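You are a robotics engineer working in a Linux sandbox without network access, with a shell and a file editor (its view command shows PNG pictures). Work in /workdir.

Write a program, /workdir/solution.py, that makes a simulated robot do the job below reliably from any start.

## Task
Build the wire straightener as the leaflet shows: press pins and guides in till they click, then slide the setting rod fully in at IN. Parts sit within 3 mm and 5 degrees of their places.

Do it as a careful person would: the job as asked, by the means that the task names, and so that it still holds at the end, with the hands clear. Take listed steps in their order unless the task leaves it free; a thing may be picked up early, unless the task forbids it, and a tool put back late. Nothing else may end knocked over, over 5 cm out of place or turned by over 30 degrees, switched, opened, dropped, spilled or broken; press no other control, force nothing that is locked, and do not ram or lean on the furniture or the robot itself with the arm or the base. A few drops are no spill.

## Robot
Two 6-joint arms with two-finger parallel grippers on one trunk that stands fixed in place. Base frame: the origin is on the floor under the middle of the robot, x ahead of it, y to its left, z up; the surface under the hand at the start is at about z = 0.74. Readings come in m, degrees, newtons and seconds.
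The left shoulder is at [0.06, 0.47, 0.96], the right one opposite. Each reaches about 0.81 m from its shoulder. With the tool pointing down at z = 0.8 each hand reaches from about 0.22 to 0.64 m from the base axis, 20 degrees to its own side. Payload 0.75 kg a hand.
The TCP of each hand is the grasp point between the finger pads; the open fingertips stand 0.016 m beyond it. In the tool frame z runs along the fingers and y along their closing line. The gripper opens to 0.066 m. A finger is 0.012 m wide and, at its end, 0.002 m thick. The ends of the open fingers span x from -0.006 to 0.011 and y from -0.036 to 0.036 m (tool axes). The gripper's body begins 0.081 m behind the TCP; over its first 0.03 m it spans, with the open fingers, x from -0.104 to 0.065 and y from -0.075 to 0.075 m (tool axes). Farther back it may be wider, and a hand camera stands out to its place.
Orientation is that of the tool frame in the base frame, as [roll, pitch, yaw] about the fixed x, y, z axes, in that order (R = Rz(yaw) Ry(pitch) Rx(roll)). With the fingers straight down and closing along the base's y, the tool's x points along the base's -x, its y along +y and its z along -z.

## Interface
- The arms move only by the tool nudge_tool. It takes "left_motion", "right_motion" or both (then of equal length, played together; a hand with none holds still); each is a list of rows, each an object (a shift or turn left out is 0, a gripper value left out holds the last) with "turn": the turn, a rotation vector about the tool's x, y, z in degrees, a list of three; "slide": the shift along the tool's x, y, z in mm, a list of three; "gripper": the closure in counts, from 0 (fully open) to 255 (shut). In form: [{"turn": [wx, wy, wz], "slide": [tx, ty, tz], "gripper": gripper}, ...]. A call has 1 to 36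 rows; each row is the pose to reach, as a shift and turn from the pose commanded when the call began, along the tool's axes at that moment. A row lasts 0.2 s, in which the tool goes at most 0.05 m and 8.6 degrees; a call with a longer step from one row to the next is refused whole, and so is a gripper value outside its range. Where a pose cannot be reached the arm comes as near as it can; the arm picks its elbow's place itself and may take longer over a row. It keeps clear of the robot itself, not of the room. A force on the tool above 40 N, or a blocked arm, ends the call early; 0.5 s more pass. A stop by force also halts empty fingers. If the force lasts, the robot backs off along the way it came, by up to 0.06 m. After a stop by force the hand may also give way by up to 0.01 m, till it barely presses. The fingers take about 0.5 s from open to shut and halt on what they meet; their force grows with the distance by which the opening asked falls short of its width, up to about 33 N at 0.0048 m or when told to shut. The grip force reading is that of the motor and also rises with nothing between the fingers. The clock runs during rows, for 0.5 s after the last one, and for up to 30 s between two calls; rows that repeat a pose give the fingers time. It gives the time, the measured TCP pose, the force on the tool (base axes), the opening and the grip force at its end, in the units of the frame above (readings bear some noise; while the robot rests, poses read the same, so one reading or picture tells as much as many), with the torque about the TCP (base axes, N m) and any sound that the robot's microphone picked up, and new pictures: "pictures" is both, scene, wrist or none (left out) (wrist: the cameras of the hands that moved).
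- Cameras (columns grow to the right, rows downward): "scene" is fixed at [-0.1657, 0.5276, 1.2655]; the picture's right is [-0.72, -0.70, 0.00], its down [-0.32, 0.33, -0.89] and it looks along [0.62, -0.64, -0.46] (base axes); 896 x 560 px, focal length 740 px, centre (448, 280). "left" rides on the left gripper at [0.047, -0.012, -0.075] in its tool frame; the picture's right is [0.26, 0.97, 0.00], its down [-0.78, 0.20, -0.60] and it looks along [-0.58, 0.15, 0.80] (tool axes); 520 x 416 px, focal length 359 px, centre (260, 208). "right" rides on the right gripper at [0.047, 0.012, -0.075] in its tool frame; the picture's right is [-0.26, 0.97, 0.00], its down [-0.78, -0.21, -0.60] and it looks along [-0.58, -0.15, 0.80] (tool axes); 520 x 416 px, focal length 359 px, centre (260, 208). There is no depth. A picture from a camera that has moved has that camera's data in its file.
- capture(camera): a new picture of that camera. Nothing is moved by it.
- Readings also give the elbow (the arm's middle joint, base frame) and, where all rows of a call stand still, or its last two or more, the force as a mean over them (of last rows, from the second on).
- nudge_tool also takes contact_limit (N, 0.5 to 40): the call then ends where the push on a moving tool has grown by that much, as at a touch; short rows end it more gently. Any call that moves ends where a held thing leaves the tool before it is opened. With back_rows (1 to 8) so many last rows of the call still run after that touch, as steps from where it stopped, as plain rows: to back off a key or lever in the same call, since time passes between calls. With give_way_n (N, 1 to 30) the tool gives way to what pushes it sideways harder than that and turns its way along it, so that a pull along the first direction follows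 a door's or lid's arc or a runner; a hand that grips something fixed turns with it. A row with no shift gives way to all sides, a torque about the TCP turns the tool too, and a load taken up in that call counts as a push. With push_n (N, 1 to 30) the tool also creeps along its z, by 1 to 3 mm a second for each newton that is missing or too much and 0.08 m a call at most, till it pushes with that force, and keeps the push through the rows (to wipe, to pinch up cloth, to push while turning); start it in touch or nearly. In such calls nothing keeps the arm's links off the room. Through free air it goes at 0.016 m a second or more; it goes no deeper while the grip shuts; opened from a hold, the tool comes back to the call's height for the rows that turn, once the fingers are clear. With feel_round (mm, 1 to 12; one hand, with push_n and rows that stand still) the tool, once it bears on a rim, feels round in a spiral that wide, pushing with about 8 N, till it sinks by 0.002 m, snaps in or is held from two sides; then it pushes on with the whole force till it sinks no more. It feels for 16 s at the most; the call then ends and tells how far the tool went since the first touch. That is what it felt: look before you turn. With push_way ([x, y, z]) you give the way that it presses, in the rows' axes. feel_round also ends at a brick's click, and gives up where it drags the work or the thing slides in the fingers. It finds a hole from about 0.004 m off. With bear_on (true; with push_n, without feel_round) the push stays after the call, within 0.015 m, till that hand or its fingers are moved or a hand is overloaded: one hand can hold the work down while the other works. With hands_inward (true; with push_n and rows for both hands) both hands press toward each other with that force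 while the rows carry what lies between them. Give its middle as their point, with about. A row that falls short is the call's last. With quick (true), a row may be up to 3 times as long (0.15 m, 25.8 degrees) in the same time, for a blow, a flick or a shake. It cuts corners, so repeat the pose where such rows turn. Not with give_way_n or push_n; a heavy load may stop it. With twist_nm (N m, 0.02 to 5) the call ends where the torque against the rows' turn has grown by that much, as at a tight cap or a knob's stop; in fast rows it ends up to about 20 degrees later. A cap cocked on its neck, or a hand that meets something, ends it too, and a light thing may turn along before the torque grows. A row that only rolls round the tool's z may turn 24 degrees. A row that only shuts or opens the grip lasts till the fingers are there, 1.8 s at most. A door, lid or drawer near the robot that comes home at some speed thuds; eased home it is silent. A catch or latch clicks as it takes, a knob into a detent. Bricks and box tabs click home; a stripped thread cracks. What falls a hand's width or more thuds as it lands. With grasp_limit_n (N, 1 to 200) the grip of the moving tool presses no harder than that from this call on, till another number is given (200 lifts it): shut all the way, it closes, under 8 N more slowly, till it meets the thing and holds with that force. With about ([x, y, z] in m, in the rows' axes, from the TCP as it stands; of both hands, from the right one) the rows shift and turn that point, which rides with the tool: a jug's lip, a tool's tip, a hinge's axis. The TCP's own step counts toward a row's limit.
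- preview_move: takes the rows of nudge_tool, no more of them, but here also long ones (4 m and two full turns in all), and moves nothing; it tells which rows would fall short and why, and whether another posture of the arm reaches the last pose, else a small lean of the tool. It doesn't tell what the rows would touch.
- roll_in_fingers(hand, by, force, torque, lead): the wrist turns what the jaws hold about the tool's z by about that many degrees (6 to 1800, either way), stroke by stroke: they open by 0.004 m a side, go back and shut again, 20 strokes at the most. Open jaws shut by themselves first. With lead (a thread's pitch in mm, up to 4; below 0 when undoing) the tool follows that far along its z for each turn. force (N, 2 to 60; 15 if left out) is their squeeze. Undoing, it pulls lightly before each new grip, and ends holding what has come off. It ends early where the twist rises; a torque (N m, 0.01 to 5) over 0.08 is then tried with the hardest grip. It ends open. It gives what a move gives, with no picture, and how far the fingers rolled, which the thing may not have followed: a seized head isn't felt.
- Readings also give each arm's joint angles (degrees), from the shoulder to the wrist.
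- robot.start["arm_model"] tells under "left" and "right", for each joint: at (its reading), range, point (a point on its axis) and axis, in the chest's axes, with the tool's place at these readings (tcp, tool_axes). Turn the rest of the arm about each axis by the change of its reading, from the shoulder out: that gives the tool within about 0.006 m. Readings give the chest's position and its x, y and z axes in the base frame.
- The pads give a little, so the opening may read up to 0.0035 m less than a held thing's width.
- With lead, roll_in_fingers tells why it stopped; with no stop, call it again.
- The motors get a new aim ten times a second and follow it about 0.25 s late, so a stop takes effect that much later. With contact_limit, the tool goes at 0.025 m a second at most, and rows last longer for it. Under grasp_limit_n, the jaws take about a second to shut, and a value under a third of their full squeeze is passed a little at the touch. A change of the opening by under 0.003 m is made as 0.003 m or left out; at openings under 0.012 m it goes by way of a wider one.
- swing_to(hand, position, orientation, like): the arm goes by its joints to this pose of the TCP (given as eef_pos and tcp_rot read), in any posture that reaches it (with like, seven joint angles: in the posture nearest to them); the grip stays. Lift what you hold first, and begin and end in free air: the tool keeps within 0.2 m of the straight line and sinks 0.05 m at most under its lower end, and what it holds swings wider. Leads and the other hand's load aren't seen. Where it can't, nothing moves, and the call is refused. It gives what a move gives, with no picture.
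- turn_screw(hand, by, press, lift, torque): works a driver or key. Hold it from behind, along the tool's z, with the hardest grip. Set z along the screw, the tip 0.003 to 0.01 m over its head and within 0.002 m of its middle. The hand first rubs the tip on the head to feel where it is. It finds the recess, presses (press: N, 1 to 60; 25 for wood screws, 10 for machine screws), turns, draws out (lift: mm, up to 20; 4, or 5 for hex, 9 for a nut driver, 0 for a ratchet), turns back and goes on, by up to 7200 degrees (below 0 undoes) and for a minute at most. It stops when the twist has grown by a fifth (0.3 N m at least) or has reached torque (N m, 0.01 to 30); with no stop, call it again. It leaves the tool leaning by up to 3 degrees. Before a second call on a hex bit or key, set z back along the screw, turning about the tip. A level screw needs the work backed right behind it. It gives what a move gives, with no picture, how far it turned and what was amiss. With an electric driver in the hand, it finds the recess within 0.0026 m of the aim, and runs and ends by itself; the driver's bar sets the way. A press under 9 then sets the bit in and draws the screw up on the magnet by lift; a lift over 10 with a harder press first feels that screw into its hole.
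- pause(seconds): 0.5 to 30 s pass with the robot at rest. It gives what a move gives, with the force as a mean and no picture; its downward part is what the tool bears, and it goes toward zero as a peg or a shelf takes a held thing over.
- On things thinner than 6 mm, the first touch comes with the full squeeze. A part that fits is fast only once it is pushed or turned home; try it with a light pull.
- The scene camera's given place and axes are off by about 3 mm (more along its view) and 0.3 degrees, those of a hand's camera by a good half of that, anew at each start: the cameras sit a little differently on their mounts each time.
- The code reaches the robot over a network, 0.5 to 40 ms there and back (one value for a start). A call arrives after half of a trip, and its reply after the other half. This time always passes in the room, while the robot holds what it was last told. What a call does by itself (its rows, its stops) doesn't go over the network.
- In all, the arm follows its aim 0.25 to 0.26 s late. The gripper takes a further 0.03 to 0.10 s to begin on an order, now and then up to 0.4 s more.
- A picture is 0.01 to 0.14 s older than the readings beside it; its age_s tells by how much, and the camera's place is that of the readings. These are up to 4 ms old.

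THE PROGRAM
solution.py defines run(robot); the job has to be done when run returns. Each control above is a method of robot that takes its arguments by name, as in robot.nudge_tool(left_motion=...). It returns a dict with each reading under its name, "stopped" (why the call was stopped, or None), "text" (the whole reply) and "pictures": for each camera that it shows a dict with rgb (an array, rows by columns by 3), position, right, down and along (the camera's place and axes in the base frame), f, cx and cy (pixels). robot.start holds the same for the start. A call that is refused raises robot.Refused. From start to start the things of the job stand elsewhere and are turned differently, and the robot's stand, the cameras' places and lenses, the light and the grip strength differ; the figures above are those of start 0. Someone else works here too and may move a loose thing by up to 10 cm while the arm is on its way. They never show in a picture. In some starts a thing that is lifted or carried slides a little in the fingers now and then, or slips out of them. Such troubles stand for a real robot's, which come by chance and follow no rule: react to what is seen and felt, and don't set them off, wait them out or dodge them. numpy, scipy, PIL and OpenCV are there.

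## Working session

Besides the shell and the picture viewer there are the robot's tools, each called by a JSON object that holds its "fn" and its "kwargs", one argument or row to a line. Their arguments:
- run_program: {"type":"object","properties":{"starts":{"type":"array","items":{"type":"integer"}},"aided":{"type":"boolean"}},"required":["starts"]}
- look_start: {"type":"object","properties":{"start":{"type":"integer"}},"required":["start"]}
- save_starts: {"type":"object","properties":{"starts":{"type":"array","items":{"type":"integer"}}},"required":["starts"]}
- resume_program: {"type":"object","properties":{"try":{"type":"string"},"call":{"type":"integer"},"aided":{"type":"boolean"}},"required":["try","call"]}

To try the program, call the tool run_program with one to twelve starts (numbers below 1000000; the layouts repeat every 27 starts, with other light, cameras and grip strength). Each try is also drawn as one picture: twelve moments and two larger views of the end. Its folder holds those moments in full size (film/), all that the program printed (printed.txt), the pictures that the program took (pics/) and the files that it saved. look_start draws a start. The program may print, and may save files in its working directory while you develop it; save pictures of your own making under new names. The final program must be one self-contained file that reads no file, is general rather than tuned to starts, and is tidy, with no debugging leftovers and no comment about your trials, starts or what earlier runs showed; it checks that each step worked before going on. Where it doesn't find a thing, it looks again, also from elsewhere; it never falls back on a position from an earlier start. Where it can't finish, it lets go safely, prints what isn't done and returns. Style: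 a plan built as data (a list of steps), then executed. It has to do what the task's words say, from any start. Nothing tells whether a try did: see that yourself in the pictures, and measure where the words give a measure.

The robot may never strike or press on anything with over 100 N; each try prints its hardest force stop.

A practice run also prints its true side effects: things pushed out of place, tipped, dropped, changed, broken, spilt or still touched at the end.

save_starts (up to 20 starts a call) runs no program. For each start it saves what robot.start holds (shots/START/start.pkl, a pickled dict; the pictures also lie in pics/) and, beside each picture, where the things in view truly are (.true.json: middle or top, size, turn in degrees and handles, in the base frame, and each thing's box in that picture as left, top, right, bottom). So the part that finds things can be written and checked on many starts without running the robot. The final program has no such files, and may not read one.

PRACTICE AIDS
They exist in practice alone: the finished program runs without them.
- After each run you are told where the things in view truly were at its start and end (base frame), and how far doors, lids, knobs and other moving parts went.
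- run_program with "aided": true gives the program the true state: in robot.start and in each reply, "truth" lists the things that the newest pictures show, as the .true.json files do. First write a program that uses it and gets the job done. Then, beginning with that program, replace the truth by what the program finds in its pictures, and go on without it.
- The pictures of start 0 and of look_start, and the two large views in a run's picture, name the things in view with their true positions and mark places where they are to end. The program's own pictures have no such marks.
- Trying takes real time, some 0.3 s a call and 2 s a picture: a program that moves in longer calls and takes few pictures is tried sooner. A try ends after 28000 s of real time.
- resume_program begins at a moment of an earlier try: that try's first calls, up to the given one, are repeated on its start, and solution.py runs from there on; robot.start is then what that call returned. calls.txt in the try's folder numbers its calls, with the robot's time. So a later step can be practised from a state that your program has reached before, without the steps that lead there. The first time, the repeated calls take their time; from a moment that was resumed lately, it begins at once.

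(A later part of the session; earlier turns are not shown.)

```bash
cd /workdir; cat src/h_find.py src/i_grips.py
```

```text
# ------------------------------------------------------------------ finding things

KIT = {ROD: 1, BUSH: 5, GUIDE: 2, ROLLER: 5, PIN: 5}
LYING, LEANING = (1.5, 1.5, 0.3, 0.7, 0.7, 4), (1.5, 1.5, 1.5, 7, 7, 5)   # spreads about a first guess


def best_views(views, point, others, count):
    """The nearest, steepest views that show a point."""
    probes = point + lattice((-8, 8), (-8, 8), (4,))
    views = sorted(views, key=lambda view: length(view.eye - point) / view.focal / (0.6 + unit(view.eye - point)[Z]))
    return list(islice((view for view in views if view.shows(probes, others).sum() >= 3), count))


@cache
def sketch(model, direction):
    """Some of a small model's edges as seen from a direction, and how many each stands for."""
    edges = model.outline(250.0 * unit(np.array(direction, float)))
    thinning = 1 + len(edges) // 40
    return edges[::thinning], thinning


def scan(model, poses, offsets, views, slack):
    """How well the model's edges agree with the views at each pose, shifted by each offset."""
    total, count = 0.0, 0
    middle = place_of(poses).mean(0)
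    for view in views:
        eyes = carry(invert(poses), view.eye[None])[:, 0]
        sketches = [sketch(model, tuple(direction)) for direction in np.rint(6 * unit(eyes))]
        points, tangents = map(np.vstack, zip(*(posed(pose, edges) for pose, (edges, _) in zip(poses, sketches))))
        pixels, normals = (array.astype(np.float32) for array in view.normals(points, tangents))
        shifts = (view.project(middle + offsets) - view.project(middle[None])).astype(np.float32)
        sizes, weights = np.array([(len(edges), thinning) for edges, thinning in sketches]).T
        scores = view.agreement(pixels + shifts[:, None], normals, slack * view.focal / length(view.eye - middle))
        total += np.add.reduceat(scores, np.cumsum(sizes) - sizes, axis=1) * weights
        count += sizes * weights
    return ((total - 0.1 * count) / np.sqrt(count)).T


def painted(seen, model):
    """How much the paints seen in several views are a model's; other foreign ones count a little."""
    worth = np.array([0] + [1.0 if paint in model.paints else 0.0 if paint in ("bench", "blue") else 0.25
                            for paint in PAINTS], np.float32)
    return worth[seen].sum(0) / ((seen > 0).sum(0, np.float32) + 1.0)


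def square(reach, step):
    steps = np.arange(-(reach // step), reach // step + 1) * step
    return lattice(steps, steps, [0])


class Scene:
    """What stands and lies where."""

    def __init__(self, trays):
        self.trays = [Thing(model, pose) for model, pose in zip(TRAYS, trays)]
        self.middle = place_of(trays).mean(0) * [1, 1, 0] + BENCH * UP
        self.station = self.leaflet = self.stand = self.bed = None
        self.loose = []
        self.fitted = {}   # seat -> the part's pose in the bed's frame

    def things(self):
        known = self.trays + [self.station, self.leaflet, self.stand, self.bed] + self.loose
        return ([thing for thing in known if thing is not None]
                + [Thing(seat.model, self.bed.pose @ pose) for seat, pose in self.fitted.items()])

    def solids(self, *without):
        return [solid for thing in self.things() if thing not in without for solid in thing.solids]

    def near(self, point, reach, *without):
        return [solid for solid in self.solids(*without) if solid.distance(point) < reach]

    def ground(self, points):
        """The height of the top that a part would lie on at each point."""
        heights = np.full(points.shape[:-1], BENCH)
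        for thing in self.trays + [self.stand, self.bed]:
            if thing is not None:
                top = thing.solids[0].corners[:, Z].max()
                over = thing.solids[0].distance(points * [1, 1, 0] + (top - 1) * UP) < 0
                heights[over] = np.maximum(heights[over], top)
        return heights

    def ours(self, points, margin):
        """Which points lie over this station's part of the bench, by a margin."""
        level = points * [1, 1, 0] + BENCH * UP
        x, y, _ = np.moveaxis(carry(invert(self.station.pose), level), -1, 0)
        return ((x > margin) & (x < 500 - margin) & (y < -margin) & (y > -650 + max(margin, 0))
                & (self.leaflet.solids[0].distance(level) > max(margin, 3.0)))

    def find_furniture(self, model, views, offset, reach, yaws):
        """The bench or the leaflet, which stand somewhere about the trays."""
        poses, offsets = flat_pose(*(self.middle + offset), yaws), square(reach, 5.0)
        others = self.solids()
        scores = np.zeros((len(poses), len(offsets)))
        for view in views:
            edges = sighted(model, poses[len(poses) // 2], view, others)[::2]
            for score, pose in zip(scores, poses):
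                points, tangents = posed(pose, edges)
                score += view.agreement(view.project(points + offsets[:, None]),
                                        view.normals(points, tangents)[1], 6.0).sum(-1)
        i, j = np.unravel_index(scores.argmax(), scores.shape)
        found = fit(model, moved(poses[i], offsets[j]), views, (4, 4, 0, 0, 0, 1), others, draws=300)
        return Thing(model, found.pose) if found.support > 0.4 else None

    def find_block(self, model, views, z):
        """The bed or the rod's stand, by its paint and outline."""
        plan = Plan(self.middle[X] + np.array([-170, 170]), self.middle[Y] + np.array([-260, 260]), 4.0, 110.0)
        corners = model.solids[0].corners
        points = plan.points(z + corners[:, Z].max())
        share = painted(np.array([view.paint_at(points) for view in views]), model)
        for tray in self.trays:
            share[tray.solids[0].distance(points * [1, 1, 0] + (BENCH + 8) * UP) < 4] = 0.0
        half = corners.max(0)
        inside = lattice(np.linspace(-1, 1, 15) * (half[X] - 4), np.linspace(-1, 1, 5) * (half[Y] - 4), [0])
        around = rectangle(0, 0, 0, half[X] + 7, half[Y] + 7, 14)[:, :3]
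        weights = np.concatenate([np.ones(len(inside)), -np.ones(len(around))])
        _, (x, y, yaw) = plan.match(share, np.vstack([inside, around]), np.arange(0.0, 180.0, 3.0), weights)
        others = self.near(np.array([x, y, BENCH]), 150.0, self.bed)
        views = best_views(views, np.array([x, y, BED_TOP + 10]), others, 6)
        found = max((fit(model, flat_pose(x, y, z, yaw + turned), views, (4, 4, 0, 0, 0, 2), others, draws=400)
                     for turned in (0, 180)), key=lambda found: found.merit)
        return Thing(model, found.pose) if found.support > 0.4 else None

    def find_rod(self, views):
        """Looks for the rod in the forks of its stand."""
        views = best_views(views, self.stand.place + 30.0 * UP, (), 8)
        found = max((fit(ROD, self.stand.pose @ flat_pose(0, 0, 30, yaw) @ shift(x=96) @ turn(Y, 90), views,
                         (6, 0.5, 0.3, 0, 0.1, 0.3), self.stand.solids, self.stand.pose, 300) for yaw in (0, 180)),
                    key=lambda found: found.merit)
        handle = painted(np.array([view.paint_at(carry(found.pose, ROD.core)) for view in views]), ROD)
        if found.support > ROD.support and handle.mean() > 0.4:
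            self.loose.append(Thing(ROD, found.pose))

    def missing(self, model):
        return KIT[model] - sum(thing.model is model for thing in self.things())


class Search:
    """Finds missing parts in the colours that nothing on the map accounts for."""

    def __init__(self, scene, views, middle, reach):
        self.scene, self.views = scene, views
        plan = Plan(middle[X] + np.array([-1, 1]) * min(reach, 280), middle[Y] + np.array([-reach, reach]), 3.0, 0)
        self.floor = plan.points(0.0)
        self.floor[..., Z] = scene.ground(self.floor)
        self.points = self.floor + np.array([6.0, 15.0, 26.0])[:, None, None, None] * UP
        self.open = scene.ours(self.floor, -5.0)
        self.seen = np.array([view.paint_at(self.points) for view in views])
        for view, seen in zip(views, self.seen):
            foreign = seen > PAINT_NUMBERS["blue"]
            behind = self.behind(view, self.points[foreign])
            seen[foreign] *= scene.ours(behind, 2.0) & ~scene.bed.solids[0].hides(view.eye, behind, 1.5)
        for thing in scene.things():
            if thing.model in KIT:
                self.account_for(thing)

    @staticmethod
    def behind(view, points):
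        """Where the rays through points meet the bench."""
        return view.eye + (points - view.eye) * (BENCH - view.eye[Z]) / (points - view.eye)[:, Z:]

    def account_for(self, thing):
        for solid in thing.solids:
            self.open &= solid.distance(self.floor * [1, 1, 0] + solid.centre[Z] * UP) > 4.0
            near = length(self.floor - solid.centre) < solid.radius + 45.0
            for view, seen in zip(self.views, self.seen):
                foreign = near & (seen > PAINT_NUMBERS["blue"])
                if foreign.any():
                    seen[foreign] *= ~solid.hides(view.eye, self.behind(view, self.points[foreign]), 2.5)

    def promise(self, model):
        """How much each place looks like a kind of part; the bed's top is worth a look last."""
        share = np.max([blur(layer, 1.2) for layer in painted(self.seen, model)], 0)
        return np.where(self.floor[..., Z] == BED_TOP, np.maximum(share, 0.22), share) * self.open

    def identify(self, models, point, leaning):
        """The kind and pose of a part near a point that best explain the pictures."""
        others = self.scene.near(point, 70.0)
        views, offsets = best_views(self.views, point, others, 5), square(15, 3.0)
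        grounds = np.unique(self.scene.ground(point + square(24, 8.0)))
        guesses = []
        for model in models if views else ():
            step = np.degrees(4.0 / max(length(model.shape.points).max(), 15.0))
            for (height, tilt, roll, period), ground in product(model.leanings if leaning else model.rests, grounds):
                yaws = np.linspace(0, period, int(np.ceil(period / step)), endpoint=False)
                poses = flat_pose(point[X], point[Y], ground + height, yaws) @ turn(Y, tilt) @ turn(Z, roll)
                scores = scan(model, poses, offsets, views[:3], 2.0)
                i, j = np.unravel_index(scores.argmax(), scores.shape)
                guesses.append((scores[i, j], model, moved(poses[i], offsets[j])))
        guesses.sort(key=lambda guess: -guess[0])
        best = None, Fit(None, 0.0, 0)
        for score, model, pose in guesses[:3 + leaning]:
            if score > max(0.8 * guesses[0][0], 1.0):
                found = fit_part(model, pose, views, LEANING if leaning else LYING, others, draws=120 + 200 * leaning)
                colour = painted(np.array([view.paint_at(carry(found.pose, model.core)) for view in views]), model)
                if found.count > 60 and colour.mean() > 0.2 and found.merit > best[1].merit:
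                    best = model, found
        return best

    def adopt(self, model, pose):
        rivals = [solid for thing in self.scene.things() if thing.model in KIT for solid in thing.solids]
        if self.scene.missing(model) > 0 and all(solid.distance(place_of(pose)) > 3.0 for solid in rivals):
            self.scene.loose.append(Thing(model, pose))
            self.account_for(self.scene.loose[-1])
            return True
        return False

    def run(self, patience=25):
        """Puts what it finds on the map, trying the most promising places first."""
        doubtful, promises = [], {}
        while len(doubtful) < patience:
            promises = promises or {model: self.promise(model) for model in KIT if self.scene.missing(model)}
            if not promises:
                break
            promise = np.max(list(promises.values()), 0) * self.open
            cell = np.unravel_index(promise.argmax(), promise.shape)
            if promise[cell] < 0.2:
                break
            point = self.floor[cell] + 10.0 * UP
            self.open &= length(self.floor - self.floor[cell]) > 14.0
            models = [model for model in promises if promises[model][cell] > 0.6 * promise[cell]]
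            model, found = self.identify(models, point, False)
            if promise[cell] > 0.55 and (model is None or found.support < model.support + 0.15):
                other, leaning = self.identify(models, point, True)
                if leaning.support > found.support + 0.07:
                    model, found = other, leaning
            log('   search',point,'%.2f'%promise[cell],model and model.name,'%.2f %d'%(found.support,found.count))  #DBG
            if model and found.support > model.support + 0.05 and self.adopt(model, found.pose):
                promises = {}
            else:
                doubtful.append((model, found))
        for model, found in sorted(doubtful, key=lambda pair: -pair[1].merit):
            if model and found.support > model.support:
                self.adopt(model, found.pose)


# ------------------------------------------------------------------ grips

@dataclass(eq=False)
class Seat:
    """A place in the bed: how deep its part enters, and how far short of that it is let go."""
    model: Model
    pose: np.ndarray
    depth: float
    short: float


@dataclass
class Grips:
    """Poses of the tool in a part's frame, and the turns that leave the part looking the same."""
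    poses: np.ndarray
    widths: np.ndarray
    worth: np.ndarray
    seating: np.ndarray   # whether the part can be set into the bed in this grip
    symmetries: np.ndarray


# Where a part may sit on the pads (tool x and z), and what that is worth.
PAD_PLACES = np.array([(3, 10, 0), (3, 12, -0.6), (3, 13.5, -1.0), (-0.5, 12, -2.5), (6.5, 12, -2.5)])
FINGERTIP = np.array([(-2.0, 0.0, 16.0), (8.5, 0.0, 16.0)])
MAKESHIFT = -1.5   # grips worth less serve only where no better one does


def pinches(width, frame=np.eye(4), tilts=range(-180, 180, 15), lowest=None, worth=0.0):
    """Grips that close along the frame's y; those for seating keep the fingertips at height `lowest`."""
    seating = lowest is not None
    tilt, place = combinations(range(-55, 61, 5) if seating else tilts, range(len(PAD_PLACES)))
    x, z, firmness = PAD_PLACES[place].T
    poses = turn(Y, 180 - tilt) @ shift(-x, 0.0, -z)
    if seating:
        poses = shift(z=lowest - carry(poses, FINGERTIP)[..., Z].min(-1)) @ poses
    return frame @ poses, np.full(len(tilt), float(width)), worth + firmness, np.full(len(tilt), seating)


def grips(spin, flips, *families):
    spins, flip = combinations(np.arange(0, 360, spin), flips)
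    return Grips(*map(np.concatenate, zip(*families)), turn(X, flip) @ turn(Z, spins))


ACROSS = (-120, -105, -90, -75, 75, 90, 105, 120)
ENDWISE = turn(X, 90)
GRIPS = {
    BUSH: grips(10, (0, 180), pinches(16, lowest=-2.5), pinches(16, lowest=2.0, worth=-2),
                pinches(16, tilts=ACROSS), pinches(20, ENDWISE, [0])),
    ROLLER: grips(10, (0, 180), pinches(34, lowest=-6.5), pinches(34, tilts=ACROSS),
                  pinches(34, shift(z=5), range(-45, 46, 15), worth=-2), pinches(15, ENDWISE @ shift(z=9), [0])),
    PIN: grips(10, (0,), pinches(21.6, lowest=10.5), pinches(21.6, shift(z=15), ACROSS),
               pinches(10, shift(z=-3), ACROSS + (-135, 135)), pinches(40, ENDWISE, [0]),
               pinches(10, shift(z=15) @ ENDWISE @ shift(z=11.5), [0], worth=-2)),
    GUIDE: grips(180, (0,), pinches(26.4, ENDWISE), *[
        family for width, frame in ((17.6, turn(Z, 0)), (12, turn(Z, 90))) for family in (
            pinches(width, frame, lowest=1.0), pinches(width, frame, lowest=5.0, worth=-2), pinches(width, frame),
            pinches(width, frame @ shift(z=7), worth=-2), pinches(width, frame @ shift(z=-7), worth=-2))]),
    ROD: grips(10, (0,), pinches(13, tilts=range(-135, 136, 5)))}
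PAD = np.array([3.0, 0.0, 10.0])
SKEWS = shift(*PAD) @ twist(np.pad(lattice((0, -18, 18), [0], (0, -18, 18)), ((0, 0), (3, 0)))) @ shift(*-PAD)
LIFT = 30.0
NO = -np.inf


def levelled(model, pose):
    """A round part's pose, spun so that its y is level."""
    if model is GUIDE:
        return pose
    axis = pose[:3, Z]
    return shift(*place_of(pose)) @ turn(Z, heading(axis)) @ turn(Y, angle_between(axis, UP))


def ease(arm, tools, lift):
    """How easily the arm takes each tool pose and lifts from it; NO where it cannot."""
    worth = np.where(tools[..., Z, Z] < -0.45, 3.0, NO)
    for rise in (0.0, lift):
        open_ = worth > NO
        q = arm.joints_for(moved(tools[open_], rise * UP))
        worth[open_] = np.where(arm.can_take(q, 1.5), np.minimum(worth[open_], arm.leeway(q) / 4), NO)
    return worth


def rate(arm, tools, widths, obstacles, lift=LIFT):
    """Ease of each tool pose plus the room that the hand has there; NO where it does not fit."""
    worth = ease(arm, tools, lift)
    widths = np.broadcast_to(widths, worth.shape)
    for width in np.unique(widths):
        for rise, extra, least, weight in ((1.5, 4, 1.5, 0.8), (1.5, 12, NO, 0.4), (15, 4, 1.5, 0.2)):
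            chosen = (worth > NO) & (widths == width)
            gaps = arm.gaps(moved(tools[chosen], rise * UP), width + extra, obstacles, 5.0)
            worth[chosen] += np.where(gaps > least, weight * np.clip(gaps, 0, 5), NO)
    return worth


@dataclass
class Move:
    """One hand takes a part to a pose."""
    worth: float
    arm: Arm
    thing: Thing
    approach: np.ndarray   # the tool in the part's frame as the fingers shut
    held: np.ndarray       # the part in the tool's frame after that
    width: float
    goal: np.ndarray
    final: bool


class Planner:
    """Chooses the part, the hand and the grip for a seat."""

    def __init__(self, arms, scene):
        self.arms, self.scene = arms, scene
        self.least = MAKESHIFT

    def options(self, arm, model, pose, without, chosen=True, lift=LIFT, skew=np.eye(4), extra=0.0):
        """Each grip's worth on a part in this pose, and the tool's pose in the part's frame."""
        table = GRIPS[model]
        local = table.symmetries @ table.poses[:, None] @ skew
        chosen = chosen & (table.worth > self.least)
        worth = np.full(local.shape[:2], NO)
        worth[chosen] = rate(arm, pose @ local[chosen], table.widths[chosen, None] + extra,
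                             self.scene.near(place_of(pose), 200.0, without), lift)
        return worth.max(1), local[np.arange(len(local)), worth.argmax(1)]

    def picks(self, thing):
        """For each arm, the options on a loose part; a guide also squares itself in fingers that come askew."""
        thing.pose = levelled(thing.model, thing.pose)
        picks = {arm: self.options(arm, thing.model, thing.pose, thing) for arm in self.arms}
        if thing.model is GUIDE and self.least == NO:
            for (arm, (worth, local)), skew in product(picks.items(), SKEWS[1:]):
                other, askew = self.options(arm, GUIDE, thing.pose, thing, skew=skew, extra=4.0)
                better = other - 4.0 > worth
                worth[better], local[better] = other[better] - 4.0, askew[better]
        return picks

    def seatings(self, seat):
        """For each arm, each grip's worth at a seat; upright grips are worth more."""
        table = GRIPS[seat.model]
        upright = table.worth - angle_between(table.poses[:, :3, Z], -UP) / 25.0
        pose = self.scene.bed.pose @ seat.pose @ shift(z=seat.short)
        return {arm: upright + self.options(arm, seat.model, pose, None, table.seating, seat.depth + 20)[0]
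                for arm in self.arms}

    def direct(self, thing, picks, seatings, goal):
        moves, table = [], GRIPS[thing.model]
        for arm, (worth, local) in picks.items():
            best = np.argmax(worth + seatings[arm])
            moves.append(Move(worth[best] + seatings[arm][best], arm, thing, local[best],
                              invert(table.poses[best]), table.widths[best], goal, True))
        return max(moves, key=lambda move: move.worth)

    def free_spots(self, thing):
        """Level places with room around them, and how much."""
        scene = self.scene
        spots = scene.middle + lattice(np.arange(-200, 201, 10), np.arange(-300, 301, 10), [0])
        spots[:, Z] = scene.ground(spots)
        room = np.where(scene.ours(spots, 45.0) & np.isin(spots[:, Z], (BENCH, TRAY_TOP))
                        & (scene.ground(spots[:, None] + square(24, 24)) == spots[:, Z:]).all(1), 60.0, 0.0)
        for solid in scene.solids(thing):
            higher = solid.corners[:, Z].max() > spots[:, Z] + 1
            room[higher] = np.minimum(room[higher], solid.distance(spots[higher] + 10 * UP))
        for socket in carry(scene.trays[1].pose, np.pad(PIN_SOCKETS, ((0, 0), (0, 1)))):
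            room[length(spots - socket) < 30] = 0.0
        chosen = []
        for k in np.argsort(-room)[:np.count_nonzero(room > 26)]:
            if (length(spots[chosen] - spots[k]) > 35).all():
                chosen.append(k)
        return spots[chosen], room[chosen]

    def prospects(self, model, rest, stops, worths):
        """For each stop, roughly the best that some arm makes of it with the grips it may use."""
        table = GRIPS[model]
        floor = [box((-500, 500), (-500, 500), (-50, 0))]
        best = np.full(len(stops), NO)
        for arm, worth in worths.items():
            kinds, spins = combinations(np.flatnonzero(worth > NO), np.arange(len(table.symmetries)))
            tools = rest @ table.symmetries[spins] @ table.poses[kinds]
            fine = tools[:, Z, Z] < -0.45
            for width in np.unique(table.widths[kinds]):
                chosen = fine & (table.widths[kinds] == width)
                fine[chosen] = arm.gaps(tools[chosen], width + 8, floor, 1.0) > 0.3
            ranked = np.flatnonzero(fine)[np.argsort(-worth[kinds[fine]])]
            ranked = ranked[::1 + len(ranked) * len(stops) // 30000]
            if ranked.size:
                ways = ease(arm, stops[:, None] @ tools[ranked], LIFT) + worth[kinds[ranked]]
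                best = np.maximum(best, ways.max(1))
        return best

    def by_way_of_stop(self, thing, picks, seatings=None):
        """The move to a place on the bench, from where the part can be seated if that is asked for."""
        model, table = thing.model, GRIPS[thing.model]
        spots, room = self.free_spots(thing)
        firsts = {arm: worth + table.worth for arm, (worth, _) in picks.items()}
        stops = []
        for height, tilt, roll, period in model.rests:
            if tilt == 180 or height == 8 and model is PIN:
                continue
            spot, yaw = combinations(np.arange(len(spots)), np.arange(0, period, 20))
            places = shift(*spots[spot].T) @ turn(Z, yaw)
            rest = shift(z=height) @ turn(Y, tilt) @ turn(Z, roll)
            worth = self.prospects(model, rest, places, firsts) + room[spot] / 15
            worth -= length(spots[spot] - thing.place) / 200 + 5.0 * (tilt == 90 and model is not GUIDE)
            if seatings is not None:
                fine = worth > NO
                worth[fine] += self.prospects(model, rest, places[fine], seatings)
            for k in range(len(spots)):
                best = np.argmax(np.where(spot == k, worth, NO))
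                if spot[best] == k and worth[best] > NO:
                    stops.append((worth[best], places[best] @ rest))
        moves = []
        for rough, stop in sorted(stops, key=lambda pair: -pair[0])[:12]:
            there = {arm: self.options(arm, model, stop, thing, (firsts[arm] > NO) | (
                seatings is not None and seatings[arm] > NO)) for arm in self.arms}
            move = self.direct(thing, picks, {arm: table.worth + there[arm][0] for arm in self.arms}, stop)
            onward = 0.0 if seatings is None else self.direct(thing, there, seatings, stop).worth
            move.worth, move.final = (move.worth + onward + rough) / 3, False
            moves += [move] if move.worth > NO else []
            if len(moves) == 3:
                break
        return max(moves, key=lambda move: move.worth, default=None)

    def toward(self, seat):
        """Moves that take a part to a seat: straight there, by one stop, by two."""
        seatings, table = self.seatings(seat), GRIPS[seat.model]
        if max(worth.max() for worth in seatings.values()) == NO:
            return
        picks = {thing: self.picks(thing) for thing in self.scene.loose if thing.model is seat.model}
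        goal = self.scene.bed.pose @ seat.pose
        move = max((self.direct(thing, picks[thing], seatings, goal) for thing in picks), key=lambda move: move.worth)
        yield move if move.worth > NO else None
        firsts = {thing: max(worth.max() for worth, _ in picks[thing].values()) for thing in picks}
        things = [thing for thing in sorted(picks, key=firsts.get, reverse=True) if firsts[thing] > NO]
        for thing in things:
            yield self.by_way_of_stop(thing, picks[thing], seatings)
        steep = table.seating & (angle_between(table.poses[:, :3, Z], -UP) < 46)
        for thing in things if self.least == NO else ():
            yield self.by_way_of_stop(thing, picks[thing], dict.fromkeys(self.arms, np.where(steep, table.worth, NO)))

    def plan(self, seat):
        """The next move toward filling a seat, if need be one that takes another part out of the way."""
        for self.least in (MAKESHIFT, NO):
            move = next(filter(None, self.toward(seat)), None)
            if move:
                return move
        wanted = np.array([thing.place for thing in self.scene.loose if thing.model is seat.model])
        for other in self.scene.loose:
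            if other.model not in (seat.model, ROD) and length(wanted - other.place).min() < 70:
                move = self.by_way_of_stop(other, self.picks(other))
                if move:
                    return move
        raise Setback("no grip takes a %s to its seat" % seat.model.name)


def seats(bed):
    """The seats in the leaflet's order, those of a kind from far to near."""
    kinds = ([Seat(BUSH, shift(x, y, 6.0), 4.0, 0.0) for x, y in HOLES],
             [Seat(ROLLER, shift(x, y, 7.5), 16.0, 2.0) for x, y in HOLES],
             [Seat(PIN, shift(x, y, 6.0), 30.0, 6.0) for x, y in HOLES],
             [Seat(GUIDE, shift(x, 0, 3.0), 10.0, 4.0) for x in SLOTS])
    return [seat for kind in kinds for seat in sorted(kind, key=lambda seat: -place_of(bed @ seat.pose)[X])]
```

```bash
cd /workdir; cat src/g_survey.py src/k_eyes.py src/z_run.py; cat src/e_models.py
```

```text
# ------------------------------------------------------------------ ways and viewpoints

CRUISE = BENCH + 50.0
PARKED = np.array([8.0, -8.0, 108.0, 0.0, 80.0, 0.0])


def raised(arm, q, lift):
    """The posture with the tool higher and a little nearer to the shoulder."""
    pose = arm.tool(q)
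    inward = unit((arm.shoulder - place_of(pose)) * [1, 1, 0])
    return arm.joints_for(moved(pose, lift * (UP + 0.3 * inward)))


def route(arm, goal, obstacles, opening, load=None):
    """Postures that lead to the goal through free air, or None."""
    def gaps(postures):
        poses = arm.tool(postures)
        gap = arm.gaps(poses, opening, obstacles)
        return gap if load is None else np.minimum(gap, load.gaps(poses, obstacles))

    first, last = np.minimum(gaps(np.array([arm.joints, goal])), 15.0) - 1.0
    middle = (arm.joints + goal) / 2
    for lift in (0, 25, 60, 100, 150):
        for bent in (False, True):
            ends = [raised(arm, q, lift) for q in (arm.joints, goal)]
            path = np.array([ends[0], *([raised(arm, middle, 1.5 * lift + 30)] if bent else []), ends[1], goal])
            if (arm.leeway(path[:-1]) > -4).all():
                way = densely(np.vstack([arm.joints, path]))
                poses = arm.tool(way)
                travelled = np.concatenate([[0], np.cumsum(strides(poses))]) * ROW_SHIFT
                needed = np.minimum(14.0, np.minimum(first + 0.15 * travelled,
                                                     last + 0.15 * (travelled[-1] - travelled)))
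                if (gaps(way) >= needed).all() and arm.can_take(way, -5.0).all():
                    return path if lift or bent else path[-1:]
    return None


def viewpoints(arm, target, distance, obstacles, elevations=(45, 60, 75)):
    """Postures from which the hand's camera looks at a point."""
    azimuth, elevation, roll = combinations(np.arange(0, 360, 20), elevations, np.arange(0, 360, 20))
    cameras = shift(*target) @ turn(Z, azimuth) @ turn(Y, 90 + elevation) @ turn(Z, roll) @ shift(z=-distance)
    tools = cameras @ invert(arm.lens())
    q = arm.joints_for(tools)
    fine = arm.can_take(q, 4.0)
    fine[fine] = arm.gaps(tools[fine], OPEN, obstacles) > 12.0
    return q[fine]


# ------------------------------------------------------------------ looking about

SURVEY = ((-110, 250), (10, 270), (130, 240), (140, 110), (130, -10),
          (20, 60), (10, 170), (-110, 120), (-110, -10), (30, -80))   # ahead of and aside from the middle


class Explorer:
    """Moves the arms through free air, and makes and mends the map."""

    def __init__(self, robot):
        self.rig = Rig(robot)
        self.arms = self.rig.arms
        self.scene = self.calibration = None
        self.tints = {}
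        self.unmapped = []   # room to keep out of while there is no map

    def other(self, arm):
        return self.arms[arm is self.arms[0]]

    def obstacles(self, arm, *without):
        return (self.unmapped or self.scene.solids(*without)) + self.other(arm).solids()

    def travel(self, arm, goal, load=None, **options):
        """Goes to a posture by a free way, if need be by way of the parking posture."""
        obstacles = self.obstacles(arm)
        path = route(arm, goal, obstacles, arm.opening, load)
        if path is None:
            home = route(arm, PARKED, obstacles, arm.opening, load)
            if home is not None:
                self.rig.follow(arm, home)
                path = route(arm, goal, obstacles, arm.opening, load)
        if path is None:
            raise Setback("no free way for the %s arm" % arm.hand)
        return self.rig.follow(arm, path, **options)

    def park(self, arm):
        if abs(arm.joints - PARKED).max() > 5.0:
            self.travel(arm, PARKED)

    def look(self, arm, reply=None):
        view = self.rig.hand_view(arm, reply)
        view.tint = self.tints.get(arm, view.tint)
        return view

    def look_at(self, arm, target, distance, earlier=()):
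        """A picture of a place, from a posture unlike the earlier ones; None if there is none."""
        q = viewpoints(arm, target, distance, self.obstacles(arm))
        if not len(q):
            return None
        worth = -2.0 * arm.camera(q)[:, Z, Z] - abs(q - arm.joints).max(1) / 120.0
        unlike = [length(q[:, 3:] - view.joints[3:]) for view in earlier if view.arm is arm]
        worth += np.min(unlike + [np.full(len(q), 70.0)], 0) / 60.0
        for goal in q[np.argsort(-worth)[:5]]:
            if route(arm, goal, self.obstacles(arm), OPEN) is not None:
                return self.look(arm, self.travel(arm, goal, picture=True, rests=1))
        return None

    def tour(self, middle):
        """Pictures of the whole bench from both hands."""
        views = []
        for arm in self.arms:
            self.park(self.other(arm))
            self.rig.grip(arm, OPEN)
            for ahead, aside in SURVEY:
                view = self.look_at(arm, middle + [ahead, -arm.sign * aside, 10.0], 260.0, views)
                views += [view] if view else []
            self.park(arm)
        return views

    def survey(self):
        """Calibrates on the trays and maps the bench."""
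        start = self.rig.robot.start
        camera = given_camera(start["pictures"]["scene"])
        views = [self.rig.scene_view(camera, start)] + [self.look(arm, start) for arm in self.arms]
        for aside in (0.0, -25.0, 15.0):
            for arm in self.arms:
                self.rig.swing(arm, PARKED + [aside, 0, 0, 0, 0, 0])
            views.append(self.rig.scene_view(camera))
            trays = find_trays([view for view in views if view.arm is None])
            if trays is not None:
                break
        else:
            raise Setback("the kit trays are not to be seen")
        x, y, _ = middle = np.append(trays[:, :2].mean(0), BENCH)
        self.unmapped = [box((0, 1200), (-1200, 1200), (600, BENCH + 80)),
                         box((x + 190, 1200), (-1200, 1200), (BENCH, 1050)),
                         box((x - 110, 1200), (-1200, y - 330), (BENCH, BENCH + 150))]
        views += self.tour(middle)
        self.calibration = Calibration(self.arms, camera, trays)
        used = [view for view in views if self.calibration.add(view)]
        if self.calibration.polish(views) > 0.4 or min(
                sum(view.arm is arm for view in used) for arm in self.arms) < 4:
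            raise Setback("the cameras could not be calibrated")
        self.scene = Scene(self.calibration.tray_poses())
        self.map_bench(views)
        self.unmapped = []

    def map_bench(self, views):
        scene = self.scene
        bare = scene.middle + lattice(np.arange(-160, 170, 12), np.arange(-110, 111, 12), [0])
        for camera in {view.arm for view in views}:
            hues = np.vstack([sample(view.hues, view.project(bare[view.shows(bare)]) / 2)
                              for view in views if view.arm is camera])
            tint = np.median(hues, 0)
            for _ in range(3):
                tint = np.median(hues[(abs(hues - tint) < [0.15, 0.04]).all(-1)], 0)
            self.tints[camera] = tint
        for view in views:
            view.forget()
            view.tint = self.tints[view.arm]
        scene.station = scene.find_furniture(STATION, views, (-190, 305, 0), 55, np.arange(-3, 3.1, 1))
        scene.leaflet = scene.find_furniture(LEAFLET, views, (200, 0, 0), 110, np.arange(-9, 9.1, 1.5))
        scene.bed = scene.find_block(BED, views, BED_TOP)
        scene.stand = scene.find_block(STAND, views, BENCH)
        if None in (scene.station, scene.leaflet, scene.bed, scene.stand):
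            raise Setback("the bench, the leaflet, the bed or the rod's stand is not to be seen")
        scene.find_rod(views)
        Search(scene, views, scene.middle, 400.0).run()


# ------------------------------------------------------------------ the job

class Builder(Handler):

    def seek(self, place, views):
        """Looks for missing parts about a place."""
        arm = min(self.arms, key=lambda arm: length(arm.shoulder - place))
        self.park(self.other(arm))
        self.rig.grip(arm, OPEN)
        views = list(views)
        for _ in range(3):
            views += filter(None, [self.look_at(arm, place * [1, 1, 0] + BED_TOP * UP, 250.0, views)])
        Search(self.scene, views, place, 140.0).run()

    def fill(self, seat):
        planner = Planner(self.arms, self.scene)
        for _ in range(8):
            try:
                move = planner.plan(seat)
                log('MOVE', seat.model.name, place_of(seat.pose)[:2], move.arm.hand, move.thing.place, 'final' if move.final else place_of(move.goal), 'worth %.1f' % move.worth, 'tilt %.0f' % angle_between((move.thing.pose @ move.approach)[:3, Z], -UP))  #DBG
                self.pick(move)
                if not move.final:
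                    self.put_down(move)
                    continue
                clicks = self.rig.clicks
                height, bed = self.height_in(seat, self.set_in(move, seat), seat.short / 2 * (seat.short > 3))
                for _ in range(3):
                    if height is not None and seat.short > 3 and self.rig.clicks == clicks:
                        height, bed = self.height_in(seat, self.look(move.arm, self.press(move.arm, seat, bed, height)), 0.0)
                log('DONE', seat.model.name, height, self.rig.clicks - clicks)  #DBG
                if height is None:
                    raise Missing(place_of(move.goal))
                self.scene.fitted[seat] = seat.pose
                return
            except Missing as missing:
                log('MISSING', missing.args[0])  #DBG
                self.seek(missing.args[0], missing.args[1:])
            except Setback as setback:
                log('SETBACK', setback)  #DBG
                if self.carried or 'fingers missed' not in str(setback):
                    raise
        raise Setback("gave up")


def run(robot):
    builder = Builder(robot)
    builder.survey()
    for seat in seats(builder.scene.bed.pose):
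        builder.fill(seat)


# ------------------------------------------------------------------ the things on the bench

def edged(edges, first, second, chamfer=0.0):
    """Edges with the normals of the two faces that meet there and the width of their chamfer."""
    columns = [np.broadcast_to(column, (len(edges), 3)) for column in (first, second)]
    return np.hstack([edges, *columns, np.full((len(edges), 1), chamfer)])


def rim(radius, z, side, end, chamfer=0.0, count=24):
    """A round edge between a wall (facing out: 1, in: -1) and an end (up: 1, down: -1)."""
    edges = circle(0, 0, z, radius, count)
    return edged(edges, side * edges[:, :3] * [1, 1, 0] / radius, end * UP, chamfer)


def drawn(edges, normal=UP):
    """Edges that lie within one face."""
    return edged(edges, normal, normal)


def block(half, step, chamfer=0.0):
    """The twelve edges of a block about the origin."""
    axes, edges = np.eye(3), []
    for k in range(3):
        along, count = axes[k] * (half[k] - chamfer), max(2, round(2 * half[k] / step))
        for i, j in zip(*combinations((1, -1), (1, -1))):
            first, second = i * axes[k - 1], j * axes[k - 2]
            middle = (first + second) * half
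            edges.append(edged(line(middle - along, middle + along, count), first, second, chamfer))
    return np.vstack(edges)


def placed(pose, edges):
    result = edges.copy()
    result[:, :3] = carry(pose, edges[:, :3])
    result[:, 3:12] = (edges[:, 3:12].reshape(-1, 3) @ pose[:3, :3].T).reshape(-1, 9)
    return result


@dataclass(eq=False)
class Model:
    """What a kind of thing looks like and what room it takes."""
    name: str
    solids: list
    edges: np.ndarray
    barrels: tuple = ()   # radius, two heights and point count of each round wall about z
    paints: tuple = ()
    rests: tuple = ()     # ways to lie on a level top: height, tilt, roll, and the yaw that repeats it
    support: float = 0.5  # from which a fit to it counts

    @cached_property
    def shape(self):
        return Shape(np.vstack([solid.corners for solid in self.solids]), self.solids)

    @cached_property
    def core(self):
        """Points just inside the material."""
        return (self.edges[:, :3] - 1.5 * (self.edges[:, 6:9] + self.edges[:, 9:12]))[::3]

    @cached_property
    def leanings(self):
        """Ways to lean on something, given like the rests."""
        tilts = {"pin": (35, 50, 65, 95, 110, 125, 145), "guide": range(22, 180, 22), "rod": (82, 94, 100)}
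        return [(-carry(turn(Y, tilt) @ turn(Z, roll), self.shape.points)[:, Z].min(), tilt, roll, 360)
                for tilt in tilts.get(self.name, (15, 30, 45, 60, 75))
                for roll in ((0, 45, 90, 135) if self.name == "guide" else (0,))]

    def outline(self, eye):
        """Points and tangents of the edges that an eye in the model's frame sees."""
        corners, tangents, first, second = (self.edges[:, k:k + 3] for k in (0, 3, 6, 9))
        chamfer, rays = self.edges[:, 12], unit(eye - corners)
        on_first, on_second = (rays * first).sum(-1), (rays * second).sum(-1)
        on_chamfer = 0.7 * (on_first + on_second)
        single = chamfer * on_chamfer < 0.004 * length(eye - corners)
        middle = np.where((on_first > 0) & (on_second > 0), 0.5, (on_first > 0) == (on_chamfer > 0))
        edges = []
        for share, chosen in ((middle[:, None], single & (np.maximum(on_first, on_second) > 0.12)),
                              (0.0, ~single), (1.0, ~single)):
            points = corners - chamfer[:, None] * (share * first + (1 - share) * second)
            edges.append(np.hstack([points, tangents, corners])[chosen])
        for radius, low, high, count in self.barrels:
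            if length(eye[:2]) > radius + 0.2 * abs(eye[Z]):
                for side in (1, -1):
                    angle = np.arctan2(eye[Y], eye[X]) + side * np.arccos(radius / length(eye[:2]))
                    x, y = radius * np.cos(angle), radius * np.sin(angle)
                    contour = line((x, y, low), (x, y, high), count)
                    edges.append(np.hstack([contour, contour[:, :3]]))
        edges = np.vstack(edges)
        for solid in self.solids:
            edges = edges[~solid.hides(eye, edges[:, 6:], -0.3)]
        return edges[:, :6]


def blocks(name, extents, step):
    """A model made of boxes."""
    edges = [placed(shift(*np.mean(extent, 1)), block(np.diff(extent)[:, 0] / 2, step)) for extent in extents]
    return Model(name, [box(*extent) for extent in extents], np.vstack(edges))


BUSH = Model("bush", [drum(8, (-10, 10))],
             np.vstack([rim(radius, 10 * end, side, end, chamfer, count) for end in (1, -1)
                        for radius, side, chamfer, count in ((8, 1, 0.75, 24), (5.15, -1, 0.7, 16))]),
             ((8, -9, 9, 8),), ("bronze", "orange"), ((10, 0, 0, 1), (8, 90, 0, 180)), 0.55)
ROLLER = Model("roller", [drum(17, (-7.5, 7.5), 24)],
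               np.vstack([rim(radius, 7.5 * end, side, end, chamfer, count) for end in (1, -1)
                          for radius, side, chamfer, count in ((17, 1, 0.45, 36), (8.2, -1, 0.75, 20))]),
               ((17, 4, 7, 2), (17, -7, -4, 2)), ("plain",), ((7.5, 0, 0, 1), (17, 90, 0, 180)), 0.6)
PIN = Model("pin", [drum(11, (10, 20)), drum(5, (-20, 10), 10)],
            np.vstack([rim(10.8, 20, 1, 1, 0.6, 28), rim(10.8, 10, 1, -1, 0.5, 28), rim(5, -20, 1, -1, 1.0, 12)]),
            ((10.8, 10.5, 19, 4), (5, -16, 9, 11)), ("plain",), ((8.8, 79, 0, 360), (8, 0, 0, 1), (20, 180, 0, 1)))
WIRE_HEIGHT = 4.4
GUIDE = Model("guide", [box((-6, 6), (-8.8, 8.8), (-13.2, 13.2))],
              np.vstack([block(np.array([6, 8.8, 13.2]), 2.6)] + [
                  placed(shift(x=6 * side, z=WIRE_HEIGHT) @ turn(Y, 90 * side), drawn(circle(0, 0, 0, 5.3, 24)))
                  for side in (1, -1)] + [
                  placed(turn(Z, yaw), drawn(line((x, -y, -4.5), (x, y, -4.5), 9), (1.0, 0.0, 0.0)))
                  for yaw, x, y in ((0, 6, 8.8), (90, 8.8, 6), (180, 6, 8.8), (270, 8.8, 6))]), (), ("brass",),
              ((6, 90, 0, 360), (13.2, 0, 0, 180), (8.8, 90, 90, 360), (13.2, 180, 0, 180)))
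ROD_TIP = 193.0
ROD = Model("rod", [drum(6.5, (-15, 15))] + [drum(2, zs, 6) for zs in pairwise(np.linspace(-ROD_TIP, -15, 9))],
            np.vstack([rim(6.4, 15, 1, 1, 0.8, 20), rim(6.4, -15, 1, -1, 0.8, 20)]),
            ((6.4, -14, 14, 10), (2, -186, -16, 30)), ("red",), ((6.5, 88.5, 0, 360),), 0.45)

ROW = 17.25
HOLES = [(-50.0, ROW), (-25.0, -ROW), (0.0, ROW), (25.0, -ROW), (50.0, ROW)]
SLOTS = (-79.0, 79.0)
BED_TOP = BENCH + 22.0
BED = Model("bed", [box((-90, 90), (-36, 36), (-22, 0))],
            np.vstack([placed(shift(z=-11), block(np.array([90, 36, 11]), 7.0, 0.5))]
                      + [drawn(circle(x, y, 0, 9.0, 20)) for x, y in HOLES]
                      + [drawn(rectangle(x, 0, 0, 7.1, 10.1, 3.5)) for x in SLOTS]), (), ("orange", "bronze"))
TRAYS = [blocks("tray", [((-x, x), (-y, y), (-16, 0))], 10.0) for x, y in TRAY_SIZES]
STAND = blocks("stand", [((-72, 72), (-24, 24), (0, 8)), ((53, 62), (-12, 12), (8, 32)),
                         ((-62, -53), (-12, 12), (8, 32))], 5.0)
STAND.paints = ("blue",)

# The bench from its near left corner, with the next station's tray, parts and leaflet.
STATION = blocks("station", [((50, 350), (-785, -653), (0, 16))], 14.0)
STATION.edges = np.vstack([STATION.edges, drawn(line((0, 0, 0), (420, 0, 0), 30)),
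                           drawn(line((0, 0, 0), (0, -700, 0), 45))])
STATION.solids += [box((0, 900), (-1500, 0), (-200, 0)), box((58, 342), (-1100, -663), (16, 48)),
                   box((295, 350), (-778, -728), (16, 155)), box((385, 600), (-1200, -685), (0, 270))]
LEAFLET = Model("leaflet",
                [Solid([[x, y, z] for y in (-210, 210) for x, z in ((0, 0), (0, 4.5), (146, 262.5), (200, 0))])],
                placed(shift(z=4.5) @ turn(Y, 29.5), drawn(np.vstack(
                    [line((0, -210, 0), (0, 210, 0), 30)]
                    + [line((0, y, 0), (0, y, 150), 20) for y in (-210, 210)]), (-1.0, 0.0, 0.0))))


@dataclass(eq=False)
class Thing:
    model: Model
    pose: np.ndarray

    @property
    def place(self):
        return place_of(self.pose)

    @property
    def solids(self):
        return [solid.at(self.pose) for solid in self.model.solids]


@dataclass
class Assembly:
    """Things that stand fixed to each other and are fitted to pictures as one."""
    members: list

    def outline(self, eye):
        solids = [(thing, solid) for thing in self.members for solid in thing.solids]
        edges = []
        for thing in self.members:
            own = np.hstack(posed(thing.pose, thing.model.outline(carry(invert(thing.pose), eye[None])[0])))
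            for owner, solid in solids:
                if owner is not thing:
                    own = own[~solid.hides(eye, own[:, :3], -0.3)]
            edges.append(own)
        return np.vstack(edges)


def sighted(model, pose, view, others):
    """The model's edges that a view shows, in the model's frame."""
    edges = model.outline(carry(invert(pose), view.eye[None])[0])
    return edges[view.shows(carry(pose, edges[:, :3]), others)]


def agreement(view, poses, edges, slack):
    """How well the picture's edges run within `slack` mm of a model's, summed for each pose."""
    scale = view.focal / length(view.eye - place_of(poses[0]))
    return view.agreement(*view.normals(*posed(poses, edges)), slack * scale).sum(-1)


@dataclass
class Fit:
    pose: np.ndarray
    support: float   # the share of the edges in view that were found
    count: int       # how many edge points were in view

    @property
    def merit(self):
        return (self.support - 0.3) * np.sqrt(self.count)


def fit(model, pose, views, spread, others=(), axes=None, draws=0):
    """The pose near a given one at which the model's edges lie on those of the pictures.

    `spread` tells how far the pose may be off, along and about `axes` (the base axes if left out).
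    """
    pivot = shift(*place_of(pose))
    if axes is not None:
        pivot[:3, :3] = axes[:3, :3]
    spread = np.maximum(spread, 1e-3)
    known = {}

    def poses(rows):
        return pivot @ twist(rows) @ invert(pivot) @ pose

    def edges_at(x):
        if not known or abs((x - known["at"]) * [1, 1, 1, 0.5, 0.5, 0.5]).max() > 1.5:
            edges = {view: sighted(model, poses(x), view, others) for view in views}
            known.update(at=x, edges={view: seen for view, seen in edges.items() if len(seen) >= 6})
        return known["edges"]

    def misfit(rows):
        moves = poses(rows)
        return np.concatenate([((view.project(carry(moves, points)) - pixels) * normals).sum(-1)
                               for view, points, pixels, normals in matches], -1)

    starts = np.zeros((1, 6))
    edges = edges_at(starts[0])
    if not edges:
        return Fit(pose, 0.0, 0)
    if draws:
        noise = np.random.default_rng(0).normal(size=(draws, 6))
        noise[0] = 0.0
        for narrowing, kept in ((1.0, 6), (0.35, 4), (0.12, 2)):
            guesses = (starts[:, None] + narrowing * spread * noise[:draws // len(starts)]).reshape(-1, 6)
            scores = sum(agreement(view, poses(guesses), seen[::1 + len(seen) // 50], 0.5 * narrowing * spread[:3].max())
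                         for view, seen in edges.items())
            starts = guesses[np.argsort(-scores)[:kept]]
            edges = edges_at(starts[0]) or edges
    best = Fit(pose, 0.0, 0)
    for x in starts:
        for reach in (4.0, 2.5, 1.5):
            edges = edges_at(x)
            matches = []
            for view, seen in edges.items():
                pixels, normals = view.normals(*posed(poses(x), seen))
                offset, clarity = view.edge_search(pixels, normals, reach)
                found = clarity > 0.25
                matches.append((view, seen[found, :3], (pixels + offset[:, None] * normals)[found], normals[found]))
            if not matches:
                break
            x, _, left = solve(misfit, spread, x, 0.3 + reach / 4, 2)
        else:
            count = sum(map(len, edges.values()))
            support = np.exp(-0.5 * left ** 2).sum() / count
            if support > best.support:
                best = Fit(poses(x), support, count)
    return best


def fit_part(model, pose, views, spread, others=(), axes=None, draws=0):
    """Like `fit`, and tries a guide end for end as well."""
    found = fit(model, pose, views, spread, others, axes, draws)
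    if model is GUIDE:
        return max(found, fit(model, found.pose @ turn(X, 180), views, spread, others, axes), key=lambda f: f.merit)
    return found
```

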